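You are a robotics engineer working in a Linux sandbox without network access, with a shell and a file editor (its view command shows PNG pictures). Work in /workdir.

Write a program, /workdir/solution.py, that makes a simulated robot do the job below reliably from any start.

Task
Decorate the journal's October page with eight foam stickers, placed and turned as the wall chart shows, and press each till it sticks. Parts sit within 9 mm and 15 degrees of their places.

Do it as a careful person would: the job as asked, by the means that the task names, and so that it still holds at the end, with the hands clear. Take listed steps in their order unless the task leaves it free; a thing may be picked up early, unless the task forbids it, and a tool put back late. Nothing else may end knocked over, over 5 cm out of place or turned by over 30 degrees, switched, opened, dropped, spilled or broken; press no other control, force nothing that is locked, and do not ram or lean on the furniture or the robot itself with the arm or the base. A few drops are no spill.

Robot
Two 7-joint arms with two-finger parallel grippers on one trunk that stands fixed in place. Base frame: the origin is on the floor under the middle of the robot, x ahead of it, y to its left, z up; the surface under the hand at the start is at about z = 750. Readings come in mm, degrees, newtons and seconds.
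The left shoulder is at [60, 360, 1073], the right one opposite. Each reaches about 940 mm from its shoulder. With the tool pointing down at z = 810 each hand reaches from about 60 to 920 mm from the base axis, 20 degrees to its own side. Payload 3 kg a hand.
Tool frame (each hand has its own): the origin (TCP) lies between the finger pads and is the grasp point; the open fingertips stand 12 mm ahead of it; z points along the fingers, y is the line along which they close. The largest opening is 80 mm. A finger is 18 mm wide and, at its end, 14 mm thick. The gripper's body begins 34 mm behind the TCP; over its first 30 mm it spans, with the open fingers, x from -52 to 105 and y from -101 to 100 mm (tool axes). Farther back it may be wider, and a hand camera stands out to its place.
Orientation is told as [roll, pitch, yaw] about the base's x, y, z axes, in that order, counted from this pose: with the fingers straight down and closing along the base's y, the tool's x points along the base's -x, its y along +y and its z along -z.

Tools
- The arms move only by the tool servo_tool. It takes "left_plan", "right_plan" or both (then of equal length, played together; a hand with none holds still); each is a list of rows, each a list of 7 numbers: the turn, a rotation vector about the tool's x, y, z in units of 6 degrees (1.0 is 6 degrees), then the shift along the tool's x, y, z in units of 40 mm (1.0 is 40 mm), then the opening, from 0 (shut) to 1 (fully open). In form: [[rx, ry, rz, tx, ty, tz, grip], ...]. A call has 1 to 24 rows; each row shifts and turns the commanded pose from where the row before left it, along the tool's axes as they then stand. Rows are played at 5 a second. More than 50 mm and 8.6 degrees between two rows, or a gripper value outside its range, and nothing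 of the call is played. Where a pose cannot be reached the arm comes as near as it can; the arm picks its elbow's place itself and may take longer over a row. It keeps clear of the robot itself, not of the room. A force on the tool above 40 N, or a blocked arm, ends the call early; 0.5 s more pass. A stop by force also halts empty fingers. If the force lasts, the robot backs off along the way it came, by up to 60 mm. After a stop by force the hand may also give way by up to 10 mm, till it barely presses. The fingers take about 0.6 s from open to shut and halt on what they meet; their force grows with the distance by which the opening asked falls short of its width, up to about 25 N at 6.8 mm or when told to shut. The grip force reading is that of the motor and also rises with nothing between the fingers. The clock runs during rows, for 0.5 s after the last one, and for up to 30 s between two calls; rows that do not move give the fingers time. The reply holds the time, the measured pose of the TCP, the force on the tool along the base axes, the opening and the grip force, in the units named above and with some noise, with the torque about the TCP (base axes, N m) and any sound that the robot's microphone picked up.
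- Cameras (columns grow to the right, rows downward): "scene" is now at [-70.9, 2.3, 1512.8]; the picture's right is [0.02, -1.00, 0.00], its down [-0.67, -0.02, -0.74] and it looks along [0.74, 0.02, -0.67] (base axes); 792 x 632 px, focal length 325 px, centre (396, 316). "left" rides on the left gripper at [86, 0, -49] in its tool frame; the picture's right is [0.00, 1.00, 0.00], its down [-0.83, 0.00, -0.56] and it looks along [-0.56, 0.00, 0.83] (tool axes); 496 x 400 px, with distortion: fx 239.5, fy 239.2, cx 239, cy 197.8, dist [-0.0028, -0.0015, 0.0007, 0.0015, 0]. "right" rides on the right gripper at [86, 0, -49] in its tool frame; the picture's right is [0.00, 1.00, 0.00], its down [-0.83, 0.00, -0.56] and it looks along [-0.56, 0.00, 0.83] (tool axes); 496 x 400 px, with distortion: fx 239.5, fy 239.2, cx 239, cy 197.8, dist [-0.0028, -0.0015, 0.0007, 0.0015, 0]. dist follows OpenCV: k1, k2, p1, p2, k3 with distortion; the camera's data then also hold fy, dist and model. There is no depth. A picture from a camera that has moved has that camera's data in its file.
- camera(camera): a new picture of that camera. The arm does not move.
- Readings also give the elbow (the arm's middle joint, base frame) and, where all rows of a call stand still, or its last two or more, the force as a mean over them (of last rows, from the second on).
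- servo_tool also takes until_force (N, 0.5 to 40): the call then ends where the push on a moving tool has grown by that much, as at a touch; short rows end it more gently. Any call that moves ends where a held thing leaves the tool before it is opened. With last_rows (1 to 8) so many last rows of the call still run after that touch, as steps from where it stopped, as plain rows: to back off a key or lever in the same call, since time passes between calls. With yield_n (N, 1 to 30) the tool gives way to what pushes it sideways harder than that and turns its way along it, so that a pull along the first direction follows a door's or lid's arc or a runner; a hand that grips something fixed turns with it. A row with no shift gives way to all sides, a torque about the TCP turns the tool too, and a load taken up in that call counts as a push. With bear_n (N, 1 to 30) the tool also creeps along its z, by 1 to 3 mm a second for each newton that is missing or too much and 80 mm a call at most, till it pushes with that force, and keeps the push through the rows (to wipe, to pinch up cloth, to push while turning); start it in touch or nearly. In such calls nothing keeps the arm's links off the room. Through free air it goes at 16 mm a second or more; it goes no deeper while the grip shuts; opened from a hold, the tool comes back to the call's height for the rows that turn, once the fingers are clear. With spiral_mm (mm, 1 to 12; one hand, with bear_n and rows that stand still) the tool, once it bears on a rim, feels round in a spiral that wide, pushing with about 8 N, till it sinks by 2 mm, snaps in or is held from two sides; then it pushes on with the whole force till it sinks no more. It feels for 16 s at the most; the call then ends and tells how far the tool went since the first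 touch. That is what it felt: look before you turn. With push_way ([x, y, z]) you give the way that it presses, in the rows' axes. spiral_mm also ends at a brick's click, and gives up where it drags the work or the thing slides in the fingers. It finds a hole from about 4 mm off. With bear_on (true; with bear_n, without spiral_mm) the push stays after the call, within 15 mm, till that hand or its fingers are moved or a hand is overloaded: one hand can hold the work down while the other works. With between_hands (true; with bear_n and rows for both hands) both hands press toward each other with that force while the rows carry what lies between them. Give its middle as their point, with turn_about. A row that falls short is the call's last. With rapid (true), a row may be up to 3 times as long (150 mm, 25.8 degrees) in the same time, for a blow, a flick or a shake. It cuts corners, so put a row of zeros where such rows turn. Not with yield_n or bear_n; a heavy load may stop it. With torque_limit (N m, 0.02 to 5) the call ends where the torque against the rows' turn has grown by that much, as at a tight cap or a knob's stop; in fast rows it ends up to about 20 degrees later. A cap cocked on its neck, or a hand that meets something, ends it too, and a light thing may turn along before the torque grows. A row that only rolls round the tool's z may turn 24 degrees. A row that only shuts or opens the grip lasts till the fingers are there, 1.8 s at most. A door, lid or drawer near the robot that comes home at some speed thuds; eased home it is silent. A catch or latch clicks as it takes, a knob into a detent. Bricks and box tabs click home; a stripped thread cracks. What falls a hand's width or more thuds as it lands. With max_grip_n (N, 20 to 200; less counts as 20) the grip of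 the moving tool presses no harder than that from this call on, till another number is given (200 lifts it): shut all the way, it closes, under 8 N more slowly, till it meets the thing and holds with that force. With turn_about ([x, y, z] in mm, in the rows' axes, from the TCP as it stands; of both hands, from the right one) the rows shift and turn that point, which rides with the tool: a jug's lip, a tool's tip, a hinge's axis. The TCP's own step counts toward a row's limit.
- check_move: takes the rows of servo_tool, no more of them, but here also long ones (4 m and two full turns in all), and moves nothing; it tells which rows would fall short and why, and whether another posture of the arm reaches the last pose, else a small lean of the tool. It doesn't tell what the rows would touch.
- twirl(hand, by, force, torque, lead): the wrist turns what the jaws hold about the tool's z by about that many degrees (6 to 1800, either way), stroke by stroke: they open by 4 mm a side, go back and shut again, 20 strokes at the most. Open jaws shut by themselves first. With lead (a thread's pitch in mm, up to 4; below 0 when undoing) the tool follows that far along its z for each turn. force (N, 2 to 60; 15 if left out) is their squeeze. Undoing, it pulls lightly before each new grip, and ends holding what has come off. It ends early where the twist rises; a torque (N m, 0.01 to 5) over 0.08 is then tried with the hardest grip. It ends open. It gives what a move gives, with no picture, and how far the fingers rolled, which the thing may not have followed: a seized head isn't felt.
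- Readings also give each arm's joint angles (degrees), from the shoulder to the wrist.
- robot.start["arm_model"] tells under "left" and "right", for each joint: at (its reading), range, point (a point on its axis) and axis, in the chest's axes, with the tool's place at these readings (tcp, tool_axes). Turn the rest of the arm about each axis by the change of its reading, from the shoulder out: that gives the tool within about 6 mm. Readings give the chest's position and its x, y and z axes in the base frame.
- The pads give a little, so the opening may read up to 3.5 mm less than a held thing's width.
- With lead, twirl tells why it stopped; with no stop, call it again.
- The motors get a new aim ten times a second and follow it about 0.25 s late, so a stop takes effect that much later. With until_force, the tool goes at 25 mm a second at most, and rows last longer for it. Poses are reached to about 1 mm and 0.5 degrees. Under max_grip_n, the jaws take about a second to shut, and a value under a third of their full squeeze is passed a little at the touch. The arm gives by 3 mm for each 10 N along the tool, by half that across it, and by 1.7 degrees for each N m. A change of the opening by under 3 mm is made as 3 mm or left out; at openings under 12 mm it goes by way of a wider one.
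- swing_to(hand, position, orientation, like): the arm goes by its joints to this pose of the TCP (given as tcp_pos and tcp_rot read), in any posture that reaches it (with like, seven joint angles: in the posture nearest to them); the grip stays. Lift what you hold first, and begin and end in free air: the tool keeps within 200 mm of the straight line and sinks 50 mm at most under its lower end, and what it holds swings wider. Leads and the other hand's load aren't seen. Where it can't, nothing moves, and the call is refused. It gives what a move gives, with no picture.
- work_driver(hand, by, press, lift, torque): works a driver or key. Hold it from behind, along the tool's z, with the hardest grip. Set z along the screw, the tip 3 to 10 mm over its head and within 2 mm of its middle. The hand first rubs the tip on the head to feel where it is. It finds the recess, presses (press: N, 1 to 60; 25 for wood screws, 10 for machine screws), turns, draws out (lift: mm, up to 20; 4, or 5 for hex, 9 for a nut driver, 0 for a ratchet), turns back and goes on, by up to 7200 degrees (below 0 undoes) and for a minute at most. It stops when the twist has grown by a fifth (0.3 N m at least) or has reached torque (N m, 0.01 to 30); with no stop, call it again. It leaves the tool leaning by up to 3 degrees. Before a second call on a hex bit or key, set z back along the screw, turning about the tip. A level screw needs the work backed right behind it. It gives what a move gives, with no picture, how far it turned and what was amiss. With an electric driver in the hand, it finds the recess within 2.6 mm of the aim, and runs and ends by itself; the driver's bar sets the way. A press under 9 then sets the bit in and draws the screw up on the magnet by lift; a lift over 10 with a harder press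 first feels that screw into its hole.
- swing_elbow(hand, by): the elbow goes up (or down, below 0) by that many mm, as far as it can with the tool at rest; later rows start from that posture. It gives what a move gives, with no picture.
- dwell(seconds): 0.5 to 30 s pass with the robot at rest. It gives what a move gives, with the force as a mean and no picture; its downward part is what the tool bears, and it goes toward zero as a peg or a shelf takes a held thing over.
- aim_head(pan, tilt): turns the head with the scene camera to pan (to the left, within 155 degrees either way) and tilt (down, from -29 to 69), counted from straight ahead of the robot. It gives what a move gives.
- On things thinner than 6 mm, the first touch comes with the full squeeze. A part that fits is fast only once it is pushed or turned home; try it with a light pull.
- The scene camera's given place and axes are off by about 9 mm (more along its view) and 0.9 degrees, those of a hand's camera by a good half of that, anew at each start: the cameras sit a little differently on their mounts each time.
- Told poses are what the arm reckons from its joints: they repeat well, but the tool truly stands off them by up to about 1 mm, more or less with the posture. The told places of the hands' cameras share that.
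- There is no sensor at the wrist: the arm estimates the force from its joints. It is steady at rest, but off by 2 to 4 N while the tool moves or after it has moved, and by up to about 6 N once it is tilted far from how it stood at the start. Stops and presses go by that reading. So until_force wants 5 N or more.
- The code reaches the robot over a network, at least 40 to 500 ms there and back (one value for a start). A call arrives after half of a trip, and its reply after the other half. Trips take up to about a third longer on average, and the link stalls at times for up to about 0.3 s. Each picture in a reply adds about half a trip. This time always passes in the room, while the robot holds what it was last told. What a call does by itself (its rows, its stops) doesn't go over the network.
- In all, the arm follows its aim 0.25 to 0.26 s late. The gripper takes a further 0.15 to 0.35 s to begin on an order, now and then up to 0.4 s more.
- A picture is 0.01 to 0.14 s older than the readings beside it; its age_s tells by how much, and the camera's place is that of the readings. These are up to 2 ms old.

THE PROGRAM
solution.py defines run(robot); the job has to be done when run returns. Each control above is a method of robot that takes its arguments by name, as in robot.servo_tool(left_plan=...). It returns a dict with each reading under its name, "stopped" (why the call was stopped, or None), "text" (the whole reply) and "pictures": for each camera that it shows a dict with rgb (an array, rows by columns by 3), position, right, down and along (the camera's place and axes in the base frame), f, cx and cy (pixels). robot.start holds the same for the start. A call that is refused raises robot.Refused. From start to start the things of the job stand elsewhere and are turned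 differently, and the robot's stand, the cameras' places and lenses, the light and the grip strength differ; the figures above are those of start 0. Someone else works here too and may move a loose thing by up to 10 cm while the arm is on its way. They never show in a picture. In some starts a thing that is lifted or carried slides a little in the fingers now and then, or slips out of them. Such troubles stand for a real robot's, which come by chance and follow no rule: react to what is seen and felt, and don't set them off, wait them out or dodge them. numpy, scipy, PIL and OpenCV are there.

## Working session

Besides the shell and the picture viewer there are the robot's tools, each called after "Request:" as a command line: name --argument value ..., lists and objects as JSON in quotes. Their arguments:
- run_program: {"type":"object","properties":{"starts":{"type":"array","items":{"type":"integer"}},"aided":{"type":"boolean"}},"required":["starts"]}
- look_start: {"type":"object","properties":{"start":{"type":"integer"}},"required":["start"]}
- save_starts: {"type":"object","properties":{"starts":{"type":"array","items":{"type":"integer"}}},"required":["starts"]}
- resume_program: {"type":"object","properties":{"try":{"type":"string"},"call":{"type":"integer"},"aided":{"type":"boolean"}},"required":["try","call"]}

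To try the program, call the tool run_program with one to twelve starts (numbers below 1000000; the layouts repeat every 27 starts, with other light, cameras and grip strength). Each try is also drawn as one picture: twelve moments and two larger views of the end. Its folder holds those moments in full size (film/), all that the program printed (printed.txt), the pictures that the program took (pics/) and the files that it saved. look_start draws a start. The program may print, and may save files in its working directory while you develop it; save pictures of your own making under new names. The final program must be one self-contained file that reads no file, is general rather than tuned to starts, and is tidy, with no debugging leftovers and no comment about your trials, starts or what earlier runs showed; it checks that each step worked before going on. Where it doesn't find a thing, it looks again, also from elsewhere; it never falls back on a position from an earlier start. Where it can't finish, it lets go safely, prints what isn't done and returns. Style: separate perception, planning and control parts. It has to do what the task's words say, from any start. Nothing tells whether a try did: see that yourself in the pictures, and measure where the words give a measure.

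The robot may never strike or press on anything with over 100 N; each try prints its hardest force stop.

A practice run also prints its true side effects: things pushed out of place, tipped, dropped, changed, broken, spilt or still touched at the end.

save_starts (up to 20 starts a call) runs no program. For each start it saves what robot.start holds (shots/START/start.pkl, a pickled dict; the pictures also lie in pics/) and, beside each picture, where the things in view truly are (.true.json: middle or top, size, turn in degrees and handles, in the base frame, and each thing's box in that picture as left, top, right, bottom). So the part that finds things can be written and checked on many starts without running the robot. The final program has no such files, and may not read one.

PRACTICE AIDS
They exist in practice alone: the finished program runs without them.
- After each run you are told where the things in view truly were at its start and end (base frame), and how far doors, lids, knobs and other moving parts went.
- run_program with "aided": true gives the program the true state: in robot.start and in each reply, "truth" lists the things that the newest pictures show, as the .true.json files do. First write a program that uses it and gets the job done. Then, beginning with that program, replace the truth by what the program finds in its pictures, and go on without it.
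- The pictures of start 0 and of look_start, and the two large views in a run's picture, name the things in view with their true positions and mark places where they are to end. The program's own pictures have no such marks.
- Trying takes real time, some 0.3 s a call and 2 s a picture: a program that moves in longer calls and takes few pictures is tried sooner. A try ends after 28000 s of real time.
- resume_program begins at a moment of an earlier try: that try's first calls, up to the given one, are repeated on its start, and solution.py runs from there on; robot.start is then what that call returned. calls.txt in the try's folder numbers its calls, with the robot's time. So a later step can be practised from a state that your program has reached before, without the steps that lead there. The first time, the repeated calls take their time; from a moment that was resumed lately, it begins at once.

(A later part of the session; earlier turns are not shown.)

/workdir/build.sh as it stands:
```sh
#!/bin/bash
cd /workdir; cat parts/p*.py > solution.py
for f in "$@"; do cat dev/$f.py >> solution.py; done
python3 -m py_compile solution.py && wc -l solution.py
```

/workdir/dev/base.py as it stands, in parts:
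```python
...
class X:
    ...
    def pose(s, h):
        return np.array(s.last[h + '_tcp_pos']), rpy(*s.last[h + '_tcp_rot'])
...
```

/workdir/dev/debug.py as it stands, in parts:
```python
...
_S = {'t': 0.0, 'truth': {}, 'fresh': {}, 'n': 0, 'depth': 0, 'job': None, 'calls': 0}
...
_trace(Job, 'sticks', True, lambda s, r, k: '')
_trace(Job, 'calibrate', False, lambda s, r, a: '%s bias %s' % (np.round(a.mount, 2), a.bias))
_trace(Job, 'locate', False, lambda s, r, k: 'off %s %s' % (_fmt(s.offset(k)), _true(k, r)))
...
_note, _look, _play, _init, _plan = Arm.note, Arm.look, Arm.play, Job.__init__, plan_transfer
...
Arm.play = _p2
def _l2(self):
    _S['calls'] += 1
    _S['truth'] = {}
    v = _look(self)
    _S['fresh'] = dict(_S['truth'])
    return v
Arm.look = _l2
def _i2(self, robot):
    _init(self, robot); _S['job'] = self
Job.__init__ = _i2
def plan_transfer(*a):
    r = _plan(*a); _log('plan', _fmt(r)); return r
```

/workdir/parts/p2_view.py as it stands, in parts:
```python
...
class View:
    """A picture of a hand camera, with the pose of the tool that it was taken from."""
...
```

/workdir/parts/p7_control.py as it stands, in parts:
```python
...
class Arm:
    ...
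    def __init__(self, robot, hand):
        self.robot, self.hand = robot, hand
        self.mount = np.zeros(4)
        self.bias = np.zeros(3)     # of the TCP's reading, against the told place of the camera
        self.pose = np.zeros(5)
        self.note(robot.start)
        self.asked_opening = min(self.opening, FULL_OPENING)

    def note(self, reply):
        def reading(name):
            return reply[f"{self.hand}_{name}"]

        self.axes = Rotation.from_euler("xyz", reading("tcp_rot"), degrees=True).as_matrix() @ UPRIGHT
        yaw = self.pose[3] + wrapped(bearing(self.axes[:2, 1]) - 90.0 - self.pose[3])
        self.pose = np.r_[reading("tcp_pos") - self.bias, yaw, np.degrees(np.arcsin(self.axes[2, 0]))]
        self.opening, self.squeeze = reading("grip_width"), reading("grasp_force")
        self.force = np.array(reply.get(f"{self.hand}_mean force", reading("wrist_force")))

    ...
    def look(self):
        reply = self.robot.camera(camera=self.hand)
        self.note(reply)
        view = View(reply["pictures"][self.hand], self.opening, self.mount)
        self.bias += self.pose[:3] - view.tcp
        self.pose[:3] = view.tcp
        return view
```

Request:
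run_program --starts '[0,44,5,2]' --aided true

```text
start 0: the program crashed; ended at 11 s after 5 calls; force stops 0; side effects: none; picture: runs/016_start0/film.png
truly, at the start (base frame, mm): foam ice cream sticker middle [848.0, -97.0, 780.0], turned -99.0 degrees; foam donut sticker middle [730.0, -22.0, 780.0], turned -99.0 degrees; foam ice lolly sticker middle [789.0, -31.0, 780.0], turned -99.0 degrees; foam macaron sticker middle [856.0, -41.0, 780.0], turned -99.0 degrees; foam cupcake sticker middle [713.0, -133.0, 780.0], turned -99.0 degrees; foam cheesecake sticker middle [781.0, -86.0, 780.0], turned -99.0 degrees; foam chocolate cake sticker middle [772.0, -142.0, 780.0], turned -99.0 degrees; foam strawberry sticker middle [721.0, -78.0, 780.0], turned -99.0 degrees; thermal printer design dial middle [629.0, -252.0, 807.0], turned to -0.0 degrees (shut -45.0, open 45.0); print key middle [627.0, -280.0, 802.0], slid to -0.0 (shut 0.0, open 2.0); thermal printer power switch middle [625.0, -299.0, 805.0], slid to 0.0 (shut 0.0, open 10.0); thermal printer lid middle [699.0, -280.0, 805.0], turned to -0.0 degrees (shut 0.0, open 105.0); thermal printer middle [642.0, -280.0, 778.0], turned -90.0 degrees; magenta gel pen cap middle [658.0, 103.0, 885.0], turned 67.0 degrees; pink highlighter cap middle [675.0, 135.0, 866.0], turned 77.0 degrees; grey fineliner cap middle [704.0, 147.0, 879.0], turned 170.0 degrees
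truly, at the end (base frame, mm): foam ice cream sticker middle [848.0, -97.0, 780.0], turned -99.0 degrees; foam donut sticker middle [730.0, -22.0, 780.0], turned -99.0 degrees; foam ice lolly sticker middle [789.0, -31.0, 780.0], turned -99.0 degrees; foam macaron sticker middle [856.0, -41.0, 780.0], turned -99.0 degrees; foam cupcake sticker middle [713.0, -133.0, 780.0], turned -99.0 degrees; foam cheesecake sticker middle [781.0, -86.0, 780.0], turned -99.0 degrees; foam chocolate cake sticker middle [772.0, -142.0, 780.0], turned -99.0 degrees; foam strawberry sticker middle [721.0, -78.0, 780.0], turned -99.0 degrees; grey fineliner cap middle [704.0, 147.0, 879.0], turned 170.0 degrees; pink highlighter cap middle [675.0, 135.0, 866.0], turned 77.0 degrees; magenta gel pen cap middle [658.0, 103.0, 885.0], turned 67.0 degrees; mint highlighter cap middle [728.0, 125.0, 866.0], turned 119.0 degrees; black fineliner cap middle [669.0, 79.0, 879.0], turned 64.0 degrees; blue fineliner cap middle [693.0, 68.0, 879.0], turned 82.0 degrees; lilac highlighter cap middle [724.0, 85.0, 866.0], turned 78.0 degrees; pink highlighter middle [680.0, 128.0, 818.0], turned 77.0 degrees
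truly, parts that move: thermal printer design dial turns from -45 (shut) to 45 (open) degrees: -0 at the start, -0 to -0 on the way, -0 at the end; print key slides from 0 (shut) to 2 (open) mm: -0 at the start, -0 to -0 on the way, -0 at the end; thermal printer power switch slides from 0 (shut) to 10 (open) mm: 0 at the start, 0 to 0 on the way, 0 at the end; thermal printer lid turns from 0 (shut) to 105 (open) degrees: -0 at the start, -0 to -0 on the way, -0 at the end; sticker pack end flap turns from 0 (shut) to 178 (open) degrees: -0 at the start, -0 to -0 on the way, -0 at the end; sticker sheet fold turns from 0 (shut) to 70 (open) degrees: -0 at the start, -0 to -0 on the way, -0 at the end; sticker sheet fold turns from 0 (shut) to 70 (open) degrees: -0 at the start, -0 to -0 on the way, -0 at the end; sticker sheet fold turns from 0 (shut) to 70 (open) degrees: 0 at the start, 0 to 0 on the way, 0 at the end
Traceback (most recent call last):
  File "solution.py", line 1674, in run
    job = Job(robot); job.prepare(); desk = job.desk
                      ~~~~~~~~~~~^^
  File "solution.py", line 1622, in outer
    r = inner(self, *a, **k)
  File "solution.py", line 1276, in prepare
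    self.calibrate(arm)
    ~~~~~~~~~~~~~~^^^^^
  File "solution.py", line 1622, in outer
    r = inner(self, *a, **k)
  File "solution.py", line 1229, in calibrate
    for view in self.face_wall(arm):
                ~~~~~~~~~~~~~~^^^^^
  File "solution.py", line 1225, in face_wall
    yield arm.look()
          ~~~~~~~~^^
  File "solution.py", line 1663, in _l2
    v = _look(self)
  File "solution.py", line 1085, in look
    self.note(reply)
    ~~~~~~~~~^^^^^^^
  File "solution.py", line 1652, in _n2
    _S['t'] = reply.get('t', _S['t']); _S['truth'].update({t['name']: t for t in reply.get('truth') or []}); _note(self, reply); self.elbow = reply[self.hand + '_elbow']
                                                                                                             ~~~~~^^^^^^^^^^^^^
  File "solution.py", line 983, in note
    self.axes = Rotation.from_euler("xyz", reading("tcp_rot"), degrees=True).as_matrix() @ UPRIGHT
                                           ~~~~~~~^^^^^^^^^^^
  File "solution.py", line 981, in reading
    return reply[f"{self.hand}_{name}"]
           ~~~~~^^^^^^^^^^^^^^^^^^^^^^^
KeyError: 'left_tcp_rot'

start 44: the program crashed; ended at 12 s after 5 calls; force stops 0; side effects: none; picture: runs/016_start44/film.png
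truly, at the start (base frame, mm): foam ice cream sticker middle [824.0, -183.0, 780.0], turned -91.0 degrees; foam donut sticker middle [696.0, -125.0, 780.0], turned -91.0 degrees; foam ice lolly sticker middle [756.0, -126.0, 780.0], turned -91.0 degrees; foam macaron sticker middle [824.0, -127.0, 780.0], turned -91.0 degrees; foam cupcake sticker middle [695.0, -237.0, 780.0], turned -91.0 degrees; foam cheesecake sticker middle [756.0, -182.0, 780.0], turned -91.0 degrees; foam chocolate cake sticker middle [755.0, -238.0, 780.0], turned -91.0 degrees; foam strawberry sticker middle [696.0, -181.0, 780.0], turned -91.0 degrees; grey fineliner cap middle [704.0, 47.0, 879.0], turned 170.0 degrees; pink highlighter cap middle [675.0, 35.0, 866.0], turned 77.0 degrees; magenta gel pen cap middle [658.0, 3.0, 885.0], turned 67.0 degrees; mint highlighter cap middle [728.0, 25.0, 866.0], turned 119.0 degrees; black fineliner cap middle [669.0, -21.0, 879.0], turned 64.0 degrees; blue fineliner cap middle [693.0, -32.0, 879.0], turned 82.0 degrees; lilac highlighter cap middle [724.0, -15.0, 866.0], turned 78.0 degrees; grey fineliner middle [703.0, 38.0, 824.0], turned 170.0 degrees
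truly, at the end (base frame, mm): foam ice cream sticker middle [824.0, -183.0, 780.0], turned -91.0 degrees; foam donut sticker middle [696.0, -125.0, 780.0], turned -91.0 degrees; foam ice lolly sticker middle [756.0, -126.0, 780.0], turned -91.0 degrees; foam macaron sticker middle [824.0, -127.0, 780.0], turned -91.0 degrees; foam cupcake sticker middle [695.0, -237.0, 780.0], turned -91.0 degrees; foam cheesecake sticker middle [756.0, -182.0, 780.0], turned -91.0 degrees; foam chocolate cake sticker middle [755.0, -238.0, 780.0], turned -91.0 degrees; foam strawberry sticker middle [696.0, -181.0, 780.0], turned -91.0 degrees; grey fineliner cap middle [704.0, 47.0, 879.0], turned 170.0 degrees; thermal printer power switch middle [625.0, -399.0, 805.0], slid to 0.0 (shut 0.0, open 10.0); pink highlighter cap middle [675.0, 35.0, 866.0], turned 77.0 degrees; print key middle [627.0, -380.0, 802.0], slid to -0.0 (shut 0.0, open 2.0); mint highlighter cap middle [728.0, 25.0, 866.0], turned 119.0 degrees; magenta gel pen cap middle [658.0, 3.0, 885.0], turned 67.0 degrees; thermal printer design dial middle [629.0, -352.0, 807.0], turned to -0.0 degrees (shut -45.0, open 45.0); tracker page fold middle [606.0, 241.0, 766.0], turned to -0.6 degrees (shut 0.0, open 60.0)
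truly, parts that move: thermal printer design dial turns from -45 (shut) to 45 (open) degrees: -0 at the start, -0 to -0 on the way, -0 at the end; print key slides from 0 (shut) to 2 (open) mm: -0 at the start, -0 to -0 on the way, -0 at the end; sticker sheet fold turns from 0 (shut) to 70 (open) degrees: 0 at the start, 0 to 0 on the way, 0 at the end; thermal printer power switch slides from 0 (shut) to 10 (open) mm: 0 at the start, 0 to 0 on the way, 0 at the end; sticker book cover turns from 0 (shut) to 175 (open) degrees: -0 at the start, -0 to -0 on the way, -0 at the end; tracker page fold turns from 0 (shut) to 60 (open) degrees: -0.6 at the start, -0.6 to -0.6 on the way, -0.6 at the end
Traceback (most recent call last):
  File "solution.py", line 1674, in run
    job = Job(robot); job.prepare(); desk = job.desk
                      ~~~~~~~~~~~^^
  File "solution.py", line 1622, in outer
    r = inner(self, *a, **k)
  File "solution.py", line 1276, in prepare
    self.calibrate(arm)
    ~~~~~~~~~~~~~~^^^^^
  File "solution.py", line 1622, in outer
    r = inner(self, *a, **k)
  File "solution.py", line 1229, in calibrate
    for view in self.face_wall(arm):
                ~~~~~~~~~~~~~~^^^^^
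  File "solution.py", line 1225, in face_wall
    yield arm.look()
          ~~~~~~~~^^
  File "solution.py", line 1663, in _l2
    v = _look(self)
  File "solution.py", line 1085, in look
    self.note(reply)
    ~~~~~~~~~^^^^^^^
  File "solution.py", line 1652, in _n2
    _S['t'] = reply.get('t', _S['t']); _S['truth'].update({t['name']: t for t in reply.get('truth') or []}); _note(self, reply); self.elbow = reply[self.hand + '_elbow']
                                                                                                             ~~~~~^^^^^^^^^^^^^
  File "solution.py", line 983, in note
    self.axes = Rotation.from_euler("xyz", reading("tcp_rot"), degrees=True).as_matrix() @ UPRIGHT
                                           ~~~~~~~^^^^^^^^^^^
  File "solution.py", line 981, in reading
    return reply[f"{self.hand}_{name}"]
           ~~~~~^^^^^^^^^^^^^^^^^^^^^^^
KeyError: 'left_tcp_rot'

start 5: the program crashed; ended at 10 s after 4 calls; force stops 0; side effects: none; picture: runs/016_start5/film.png
truly, at the start (base frame, mm): foam ice cream sticker middle [818.0, -172.0, 780.0], turned -90.0 degrees; foam donut sticker middle [690.0, -116.0, 780.0], turned -90.0 degrees; foam ice lolly sticker middle [750.0, -116.0, 780.0], turned -90.0 degrees; foam macaron sticker middle [818.0, -116.0, 780.0], turned -90.0 degrees; foam cupcake sticker middle [690.0, -228.0, 780.0], turned -90.0 degrees; foam cheesecake sticker middle [750.0, -172.0, 780.0], turned -90.0 degrees; foam chocolate cake sticker middle [750.0, -228.0, 780.0], turned -90.0 degrees; foam strawberry sticker middle [690.0, -172.0, 780.0], turned -90.0 degrees; magenta gel pen cap middle [658.0, 3.0, 885.0], turned 67.0 degrees; grey fineliner cap middle [704.0, 47.0,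 879.0], turned 170.0 degrees; pink highlighter cap middle [675.0, 35.0, 866.0], turned 77.0 degrees; black fineliner cap middle [669.0, -21.0, 879.0], turned 64.0 degrees; mint highlighter cap middle [728.0, 25.0, 866.0], turned 119.0 degrees; blue fineliner cap middle [693.0, -32.0, 879.0], turned 82.0 degrees; thermal printer design dial middle [629.0, -352.0, 807.0], turned to -0.0 degrees (shut -45.0, open 45.0); pencil middle [560.0, -200.0, 754.0], turned -12.0 degrees
truly, at the end (base frame, mm): foam ice cream sticker middle [818.0, -172.0, 780.0], turned -90.0 degrees; foam donut sticker middle [690.0, -116.0, 780.0], turned -90.0 degrees; foam ice lolly sticker middle [750.0, -116.0, 780.0], turned -90.0 degrees; foam macaron sticker middle [818.0, -116.0, 780.0], turned -90.0 degrees; foam cupcake sticker middle [690.0, -228.0, 780.0], turned -90.0 degrees; foam cheesecake sticker middle [750.0, -172.0, 780.0], turned -90.0 degrees; foam chocolate cake sticker middle [750.0, -228.0, 780.0], turned -90.0 degrees; foam strawberry sticker middle [690.0, -172.0, 780.0], turned -90.0 degrees; grey fineliner cap middle [704.0, 47.0, 879.0], turned 170.0 degrees; thermal printer power switch middle [625.0, -399.0, 805.0], slid to 0.0 (shut 0.0, open 10.0); pink highlighter cap middle [675.0, 35.0, 866.0], turned 77.0 degrees; print key middle [627.0, -380.0, 802.0], slid to -0.0 (shut 0.0, open 2.0); magenta gel pen cap middle [658.0, 3.0, 885.0], turned 67.0 degrees; mint highlighter cap middle [728.0, 25.0, 866.0], turned 119.0 degrees; thermal printer design dial middle [629.0, -352.0, 807.0], turned to -0.0 degrees (shut -45.0, open 45.0); tracker page fold middle [606.0, 241.0, 766.0], turned to -0.6 degrees (shut 0.0, open 60.0)
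truly, parts that move: thermal printer design dial turns from -45 (shut) to 45 (open) degrees: -0 at the start, -0 to -0 on the way, -0 at the end; print key slides from 0 (shut) to 2 (open) mm: -0 at the start, -0 to -0 on the way, -0 at the end; thermal printer power switch slides from 0 (shut) to 10 (open) mm: 0 at the start, 0 to 0 on the way, 0 at the end; sticker pack end flap turns from 0 (shut) to 178 (open) degrees: -0 at the start, -0 to -0 on the way, -0 at the end; sticker sheet fold turns from 0 (shut) to 70 (open) degrees: -0 at the start, -0 to -0 on the way, -0 at the end; tracker page fold turns from 0 (shut) to 60 (open) degrees: -0.6 at the start, -0.6 to -0.6 on the way, -0.6 at the end
Traceback (most recent call last):
  File "solution.py", line 1674, in run
    job = Job(robot); job.prepare(); desk = job.desk
                      ~~~~~~~~~~~^^
  File "solution.py", line 1622, in outer
    r = inner(self, *a, **k)
  File "solution.py", line 1276, in prepare
    self.calibrate(arm)
    ~~~~~~~~~~~~~~^^^^^
  File "solution.py", line 1622, in outer
    r = inner(self, *a, **k)
  File "solution.py", line 1229, in calibrate
    for view in self.face_wall(arm):
                ~~~~~~~~~~~~~~^^^^^
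  File "solution.py", line 1225, in face_wall
    yield arm.look()
          ~~~~~~~~^^
  File "solution.py", line 1663, in _l2
    v = _look(self)
  File "solution.py", line 1085, in look
    self.note(reply)
    ~~~~~~~~~^^^^^^^
  File "solution.py", line 1652, in _n2
    _S['t'] = reply.get('t', _S['t']); _S['truth'].update({t['name']: t for t in reply.get('truth') or []}); _note(self, reply); self.elbow = reply[self.hand + '_elbow']
                                                                                                             ~~~~~^^^^^^^^^^^^^
  File "solution.py", line 983, in note
    self.axes = Rotation.from_euler("xyz", reading("tcp_rot"), degrees=True).as_matrix() @ UPRIGHT
                                           ~~~~~~~^^^^^^^^^^^
  File "solution.py", line 981, in reading
    return reply[f"{self.hand}_{name}"]
           ~~~~~^^^^^^^^^^^^^^^^^^^^^^^
KeyError: 'left_tcp_rot'

start 2: the program crashed; ended at 10 s after 4 calls; force stops 0; side effects: none; picture: runs/016_start2/film.png
truly, at the start (base frame, mm): foam ice cream sticker middle [832.0, -176.0, 780.0], turned -91.0 degrees; foam donut sticker middle [705.0, -117.0, 780.0], turned -91.0 degrees; foam ice lolly sticker middle [765.0, -118.0, 780.0], turned -91.0 degrees; foam macaron sticker middle [833.0, -120.0, 780.0], turned -91.0 degrees; foam cupcake sticker middle [702.0, -228.0, 780.0], turned -91.0 degrees; foam cheesecake sticker middle [763.0, -174.0, 780.0], turned -91.0 degrees; foam chocolate cake sticker middle [762.0, -230.0, 780.0], turned -91.0 degrees; foam strawberry sticker middle [703.0, -172.0, 780.0], turned -91.0 degrees; grey fineliner cap middle [704.0, 47.0, 879.0], turned 170.0 degrees; magenta gel pen cap middle [658.0, 3.0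, 885.0], turned 67.0 degrees; pink highlighter cap middle [675.0, 35.0, 866.0], turned 77.0 degrees; mint highlighter cap middle [728.0, 25.0, 866.0], turned 119.0 degrees; black fineliner cap middle [669.0, -21.0, 879.0], turned 64.0 degrees; blue fineliner cap middle [693.0, -32.0, 879.0], turned 82.0 degrees; lilac highlighter cap middle [724.0, -15.0, 866.0], turned 78.0 degrees; thermal printer design dial middle [629.0, -352.0, 807.0], turned to -0.0 degrees (shut -45.0, open 45.0)
truly, at the end (base frame, mm): foam ice cream sticker middle [832.0, -176.0, 780.0], turned -91.0 degrees; foam donut sticker middle [705.0, -117.0, 780.0], turned -91.0 degrees; foam ice lolly sticker middle [765.0, -118.0, 780.0], turned -91.0 degrees; foam macaron sticker middle [833.0, -120.0, 780.0], turned -91.0 degrees; foam cupcake sticker middle [702.0, -228.0, 780.0], turned -91.0 degrees; foam cheesecake sticker middle [763.0, -174.0, 780.0], turned -91.0 degrees; foam chocolate cake sticker middle [762.0, -230.0, 780.0], turned -91.0 degrees; foam strawberry sticker middle [703.0, -172.0, 780.0], turned -91.0 degrees; grey fineliner cap middle [704.0, 47.0, 879.0], turned 170.0 degrees; thermal printer power switch middle [625.0, -399.0, 805.0], slid to 0.0 (shut 0.0, open 10.0); pink highlighter cap middle [675.0, 35.0, 866.0], turned 77.0 degrees; print key middle [627.0, -380.0, 802.0], slid to -0.0 (shut 0.0, open 2.0); magenta gel pen cap middle [658.0, 3.0, 885.0], turned 67.0 degrees; mint highlighter cap middle [728.0, 25.0, 866.0], turned 119.0 degrees; thermal printer design dial middle [629.0, -352.0, 807.0], turned to -0.0 degrees (shut -45.0, open 45.0); tracker page fold middle [606.0, 241.0, 766.0], turned to -0.6 degrees (shut 0.0, open 60.0)
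truly, parts that move: thermal printer design dial turns from -45 (shut) to 45 (open) degrees: -0 at the start, -0 to -0 on the way, -0 at the end; print key slides from 0 (shut) to 2 (open) mm: -0 at the start, -0 to -0 on the way, -0 at the end; thermal printer power switch slides from 0 (shut) to 10 (open) mm: 0 at the start, 0 to 0 on the way, 0 at the end; sticker sheet fold turns from 0 (shut) to 70 (open) degrees: -0 at the start, -0 to -0 on the way, -0 at the end; thermal printer lid turns from 0 (shut) to 105 (open) degrees: -0 at the start, -0 to -0 on the way, -0 at the end; sticker sheet fold turns from 0 (shut) to 70 (open) degrees: -0 at the start, -0 to -0 on the way, -0 at the end; sticker sheet fold turns from 0 (shut) to 70 (open) degrees: 0 at the start, 0 to 0 on the way, 0 at the end; tracker page fold turns from 0 (shut) to 60 (open) degrees: -0.6 at the start, -0.6 to -0.6 on the way, -0.6 at the end
Traceback (most recent call last):
  File "solution.py", line 1674, in run
    job = Job(robot); job.prepare(); desk = job.desk
                      ~~~~~~~~~~~^^
  File "solution.py", line 1622, in outer
    r = inner(self, *a, **k)
  File "solution.py", line 1276, in prepare
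    self.calibrate(arm)
    ~~~~~~~~~~~~~~^^^^^
  File "solution.py", line 1622, in outer
    r = inner(self, *a, **k)
  File "solution.py", line 1229, in calibrate
    for view in self.face_wall(arm):
                ~~~~~~~~~~~~~~^^^^^
  File "solution.py", line 1225, in face_wall
    yield arm.look()
          ~~~~~~~~^^
  File "solution.py", line 1663, in _l2
    v = _look(self)
  File "solution.py", line 1085, in look
    self.note(reply)
    ~~~~~~~~~^^^^^^^
  File "solution.py", line 1652, in _n2
    _S['t'] = reply.get('t', _S['t']); _S['truth'].update({t['name']: t for t in reply.get('truth') or []}); _note(self, reply); self.elbow = reply[self.hand + '_elbow']
                                                                                                             ~~~~~^^^^^^^^^^^^^
  File "solution.py", line 983, in note
    self.axes = Rotation.from_euler("xyz", reading("tcp_rot"), degrees=True).as_matrix() @ UPRIGHT
                                           ~~~~~~~^^^^^^^^^^^
  File "solution.py", line 981, in reading
    return reply[f"{self.hand}_{name}"]
           ~~~~~^^^^^^^^^^^^^^^^^^^^^^^
KeyError: 'left_tcp_rot'
```

```bash
cd /workdir && python3 - <<'E'
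p='parts/p7_control.py'; s=open(p).read()
s=s.replace("""        reply = self.robot.camera(camera=self.hand)
        self.note(reply)
        view = View(reply["pictures"][self.hand], self.opening, self.mount)
        self.bias += self.pose[:3] - view.tcp
        self.pose[:3] = view.tcp
        return view
""","""        picture = self.robot.camera(camera=self.hand)["pictures"][self.hand]
        view = View(picture, self.opening, self.mount)
        self.biases.append(self.tcp_reading - view.tcp)
        self.pose[:3] = view.tcp
        return view
""")
s=s.replace("""        self.bias = np.zeros(3)     # of the TCP's reading, against the told place of the camera
""","""        self.biases = [np.zeros(3)]     # of the TCP's readings, against the camera's told places
""")
s=s.replace("""        self.pose = np.r_[reading("tcp_pos") - self.bias, yaw,""","""        self.tcp_reading = np.array(reading("tcp_pos"))
        self.pose = np.r_[self.tcp_reading - np.median(self.biases[-5:], 0), yaw,""")
open(p,'w').write(s)
p='dev/debug.py'; s=open(p).read()
a=s.index('def _l2(self):'); b=s.index('Arm.look = _l2')
s=s[:a]+'''def _l2(self):
    _S['calls'] += 1
    robot = self.robot
    class Tap:
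        def camera(_, **k):
            r = robot.camera(**k); _S['fresh'] = {t['name']: t for t in r.get('truth') or []}; return r
    self.robot = Tap()
    try: v = _look(self)
    finally: self.robot = robot
    print(self.hand, self.biases[-1].round(2).tolist(), self.pose.round(0).tolist(), file=_BIAS, flush=True)
    return v
_BIAS = open('bias.txt', 'w')
'''+s[b:]
s=s.replace("a.bias))","a.biases[-1]))")
open(p,'w').write(s)
E
./build.sh debug e11
```

```text
1750 solution.py
```

Request:
run_program --starts '[0,44,5]' --aided true

```text
start 0: the program ran to its end; ended at 732 s after 432 calls; force stops 0; side effects: none; picture: runs/017_start0/film.png
truly, at the start (base frame, mm): foam ice cream sticker middle [848.0, -97.0, 780.0], turned -99.0 degrees; foam donut sticker middle [730.0, -22.0, 780.0], turned -99.0 degrees; foam ice lolly sticker middle [789.0, -31.0, 780.0], turned -99.0 degrees; foam macaron sticker middle [856.0, -41.0, 780.0], turned -99.0 degrees; foam cupcake sticker middle [713.0, -133.0, 780.0], turned -99.0 degrees; foam cheesecake sticker middle [781.0, -86.0, 780.0], turned -99.0 degrees; foam chocolate cake sticker middle [772.0, -142.0, 780.0], turned -99.0 degrees; foam strawberry sticker middle [721.0, -78.0, 780.0], turned -99.0 degrees; thermal printer design dial middle [629.0, -252.0, 807.0], turned to -0.0 degrees (shut -45.0, open 45.0); print key middle [627.0, -280.0, 802.0], slid to -0.0 (shut 0.0, open 2.0); thermal printer power switch middle [625.0, -299.0, 805.0], slid to 0.0 (shut 0.0, open 10.0); thermal printer lid middle [699.0, -280.0, 805.0], turned to -0.0 degrees (shut 0.0, open 105.0); thermal printer middle [642.0, -280.0, 778.0], turned -90.0 degrees; magenta gel pen cap middle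 [658.0, 103.0, 885.0], turned 67.0 degrees; pink highlighter cap middle [675.0, 135.0, 866.0], turned 77.0 degrees; grey fineliner cap middle [704.0, 147.0, 879.0], turned 170.0 degrees
truly, at the end (base frame, mm): foam ice cream sticker middle [849.0, -81.0, 780.0], turned -85.0 degrees; foam donut sticker middle [690.0, 222.0, 759.0], turned -111.0 degrees; foam ice lolly sticker middle [776.0, -32.0, 780.0], turned -85.0 degrees; foam macaron sticker middle [844.0, -26.0, 780.0], turned -85.0 degrees; foam cupcake sticker middle [539.0, 275.0, 759.0], turned -82.0 degrees; foam cheesecake sticker middle [532.0, 231.0, 759.0], turned -133.0 degrees; foam chocolate cake sticker middle [786.0, -143.0, 780.0], turned -85.0 degrees; foam strawberry sticker middle [721.0, -93.0, 780.0], turned -85.0 degrees; gold tassel middle [503.0, 495.0, 751.0], turned -70.0 degrees; cheesecake sticker middle [557.0, 518.0, 762.0], turned -94.0 degrees; macaron sticker middle [563.0, 479.0, 761.0], turned -91.0 degrees; sticker book cover middle [570.0, 495.0, 757.0], turned to -0.0 degrees (shut 0.0, open 175.0); washi tape roll middle [535.0, 618.0, 757.0], turned -20.0 degrees; sticker book middle [570.0, 495.0, 753.0], turned -94.0 degrees; donut sticker middle [606.0, 541.0, 759.0], turned -94.0 degrees; ice cream sticker middle [617.0, 486.0, 758.0], turned -94.0 degrees
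truly, parts that move: thermal printer design dial turns from -45 (shut) to 45 (open) degrees: -0 at the start, -0 to -0 on the way, -0 at the end; print key slides from 0 (shut) to 2 (open) mm: -0 at the start, -0 to -0 on the way, -0 at the end; thermal printer power switch slides from 0 (shut) to 10 (open) mm: 0 at the start, 0 to 0 on the way, 0 at the end; thermal printer lid turns from 0 (shut) to 105 (open) degrees: -0 at the start, -0 to -0 on the way, -0 at the end; sticker pack end flap turns from 0 (shut) to 178 (open) degrees: -0 at the start, -0 to -0 on the way, -0 at the end; sticker sheet fold turns from 0 (shut) to 70 (open) degrees: -0 at the start, -0 to -0 on the way, -0 at the end; sticker sheet fold turns from 0 (shut) to 70 (open) degrees: -0 at the start, -0 to -0 on the way, -0 at the end; sticker sheet fold turns from 0 (shut) to 70 (open) degrees: 0 at the start, 0 to 0 on the way, 0 at the end

start 44: the program ran to its end; ended at 579 s after 325 calls; force stops 0; side effects: none; picture: runs/017_start44/film.png
truly, at the start (base frame, mm): foam ice cream sticker middle [824.0, -183.0, 780.0], turned -91.0 degrees; foam donut sticker middle [696.0, -125.0, 780.0], turned -91.0 degrees; foam ice lolly sticker middle [756.0, -126.0, 780.0], turned -91.0 degrees; foam macaron sticker middle [824.0, -127.0, 780.0], turned -91.0 degrees; foam cupcake sticker middle [695.0, -237.0, 780.0], turned -91.0 degrees; foam cheesecake sticker middle [756.0, -182.0, 780.0], turned -91.0 degrees; foam chocolate cake sticker middle [755.0, -238.0, 780.0], turned -91.0 degrees; foam strawberry sticker middle [696.0, -181.0, 780.0], turned -91.0 degrees; grey fineliner cap middle [704.0, 47.0, 879.0], turned 170.0 degrees; pink highlighter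 cap middle [675.0, 35.0, 866.0], turned 77.0 degrees; magenta gel pen cap middle [658.0, 3.0, 885.0], turned 67.0 degrees; mint highlighter cap middle [728.0, 25.0, 866.0], turned 119.0 degrees; black fineliner cap middle [669.0, -21.0, 879.0], turned 64.0 degrees; blue fineliner cap middle [693.0, -32.0, 879.0], turned 82.0 degrees; lilac highlighter cap middle [724.0, -15.0, 866.0], turned 78.0 degrees; grey fineliner middle [703.0, 38.0, 824.0], turned 170.0 degrees
truly, at the end (base frame, mm): foam ice cream sticker middle [822.0, -181.0, 780.0], turned -90.0 degrees; foam donut sticker middle [692.0, 124.0, 759.0], turned -106.0 degrees; foam ice lolly sticker middle [754.0, -126.0, 780.0], turned -90.0 degrees; foam macaron sticker middle [822.0, -125.0, 780.0], turned -90.0 degrees; foam cupcake sticker middle [526.0, 175.0, 759.0], turned -73.0 degrees; foam cheesecake sticker middle [533.0, 128.0, 759.0], turned -108.0 degrees; foam chocolate cake sticker middle [754.0, -238.0, 780.0], turned -90.0 degrees; foam strawberry sticker middle [694.0, -182.0, 780.0], turned -90.0 degrees; washi tape roll middle [535.0, 518.0, 757.0], turned -20.0 degrees; cupcake sticker middle [558.0, 448.0, 762.0], turned -94.0 degrees; gold tassel middle [503.0, 395.0, 751.0], turned -70.0 degrees; thermal printer power switch middle [625.0, -399.0, 805.0], slid to 0.0 (shut 0.0, open 10.0); macaron sticker middle [563.0, 379.0, 761.0], turned -91.0 degrees; sticker book cover middle [570.0, 395.0, 757.0], turned to -0.0 degrees (shut 0.0, open 175.0); donut sticker middle [606.0, 441.0, 759.0], turned -94.0 degrees; sticker book middle [570.0, 395.0, 753.0], turned -94.0 degrees
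truly, parts that move: thermal printer design dial turns from -45 (shut) to 45 (open) degrees: -0 at the start, -0 to -0 on the way, -0 at the end; print key slides from 0 (shut) to 2 (open) mm: -0 at the start, -0 to -0 on the way, -0 at the end; sticker sheet fold turns from 0 (shut) to 70 (open) degrees: 0 at the start, 0 to 0 on the way, -0 at the end; thermal printer power switch slides from 0 (shut) to 10 (open) mm: 0 at the start, 0 to 0 on the way, 0 at the end; sticker book cover turns from 0 (shut) to 175 (open) degrees: -0 at the start, -0 to -0 on the way, -0 at the end; tracker page fold turns from 0 (shut) to 60 (open) degrees: -0.6 at the start, -0.6 to 0.3 on the way, 0.3 at the end; tracker page fold turns from 0 (shut) to 60 (open) degrees: -0.6 at the start, -0.6 to -0.6 on the way, -0.6 at the end; tracker page fold turns from 0 (shut) to 60 (open) degrees: 0 at the start, 0 to 0 on the way, 0 at the end

start 5: the program ran to its end; ended at 809 s after 445 calls; force stops 0; side effects: none; picture: runs/017_start5/film.png
truly, at the start (base frame, mm): foam ice cream sticker middle [818.0, -172.0, 780.0], turned -90.0 degrees; foam donut sticker middle [690.0, -116.0, 780.0], turned -90.0 degrees; foam ice lolly sticker middle [750.0, -116.0, 780.0], turned -90.0 degrees; foam macaron sticker middle [818.0, -116.0, 780.0], turned -90.0 degrees; foam cupcake sticker middle [690.0, -228.0, 780.0], turned -90.0 degrees; foam cheesecake sticker middle [750.0, -172.0, 780.0], turned -90.0 degrees; foam chocolate cake sticker middle [750.0, -228.0, 780.0], turned -90.0 degrees; foam strawberry sticker middle [690.0, -172.0, 780.0], turned -90.0 degrees; magenta gel pen cap middle [658.0, 3.0, 885.0], turned 67.0 degrees; grey fineliner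 cap middle [704.0, 47.0, 879.0], turned 170.0 degrees; pink highlighter cap middle [675.0, 35.0, 866.0], turned 77.0 degrees; black fineliner cap middle [669.0, -21.0, 879.0], turned 64.0 degrees; mint highlighter cap middle [728.0, 25.0, 866.0], turned 119.0 degrees; blue fineliner cap middle [693.0, -32.0, 879.0], turned 82.0 degrees; thermal printer design dial middle [629.0, -352.0, 807.0], turned to -0.0 degrees (shut -45.0, open 45.0); pencil middle [560.0, -200.0, 754.0], turned -12.0 degrees
truly, at the end (base frame, mm): foam ice cream sticker middle [819.0, -173.0, 780.0], turned -90.0 degrees; foam donut sticker middle [689.0, 121.0, 759.0], turned -112.0 degrees; foam ice lolly sticker middle [751.0, -117.0, 780.0], turned -90.0 degrees; foam macaron sticker middle [819.0, -117.0, 780.0], turned -90.0 degrees; foam cupcake sticker middle [529.0, 172.0, 759.0], turned -87.0 degrees; foam cheesecake sticker middle [537.0, 127.0, 759.0], turned -120.0 degrees; foam chocolate cake sticker middle [750.0, -229.0, 780.0], turned -90.0 degrees; foam strawberry sticker middle [690.0, -173.0, 780.0], turned -90.0 degrees; washi tape roll middle [535.0, 518.0, 757.0], turned -20.0 degrees; cupcake sticker middle [558.0, 448.0, 762.0], turned -94.0 degrees; cheesecake sticker middle [557.0, 418.0, 762.0], turned -94.0 degrees; gold tassel middle [503.0, 395.0, 751.0], turned -70.0 degrees; thermal printer power switch middle [625.0, -399.0, 805.0], slid to 0.0 (shut 0.0, open 10.0); macaron sticker middle [563.0, 379.0, 761.0], turned -91.0 degrees; sticker book cover middle [570.0, 395.0, 757.0], turned to -0.0 degrees (shut 0.0, open 175.0); donut sticker middle [606.0, 441.0, 759.0], turned -94.0 degrees
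truly, parts that move: thermal printer design dial turns from -45 (shut) to 45 (open) degrees: -0 at the start, -0 to -0 on the way, -0 at the end; print key slides from 0 (shut) to 2 (open) mm: -0 at the start, -0 to -0 on the way, -0 at the end; thermal printer power switch slides from 0 (shut) to 10 (open) mm: 0 at the start, 0 to 0 on the way, 0 at the end; sticker pack end flap turns from 0 (shut) to 178 (open) degrees: -0 at the start, -0 to -0 on the way, -0 at the end; sticker sheet fold turns from 0 (shut) to 70 (open) degrees: -0 at the start, -0 to -0 on the way, -0 at the end; tracker page fold turns from 0 (shut) to 60 (open) degrees: -0.6 at the start, -0.6 to 0.3 on the way, 0.3 at the end; tracker page fold turns from 0 (shut) to 60 (open) degrees: -0.6 at the start, -0.7 to -0.6 on the way, -0.6 at the end; tracker page fold turns from 0 (shut) to 60 (open) degrees: 0 at the start, 0 to 0.3 on the way, 0.3 at the end
```

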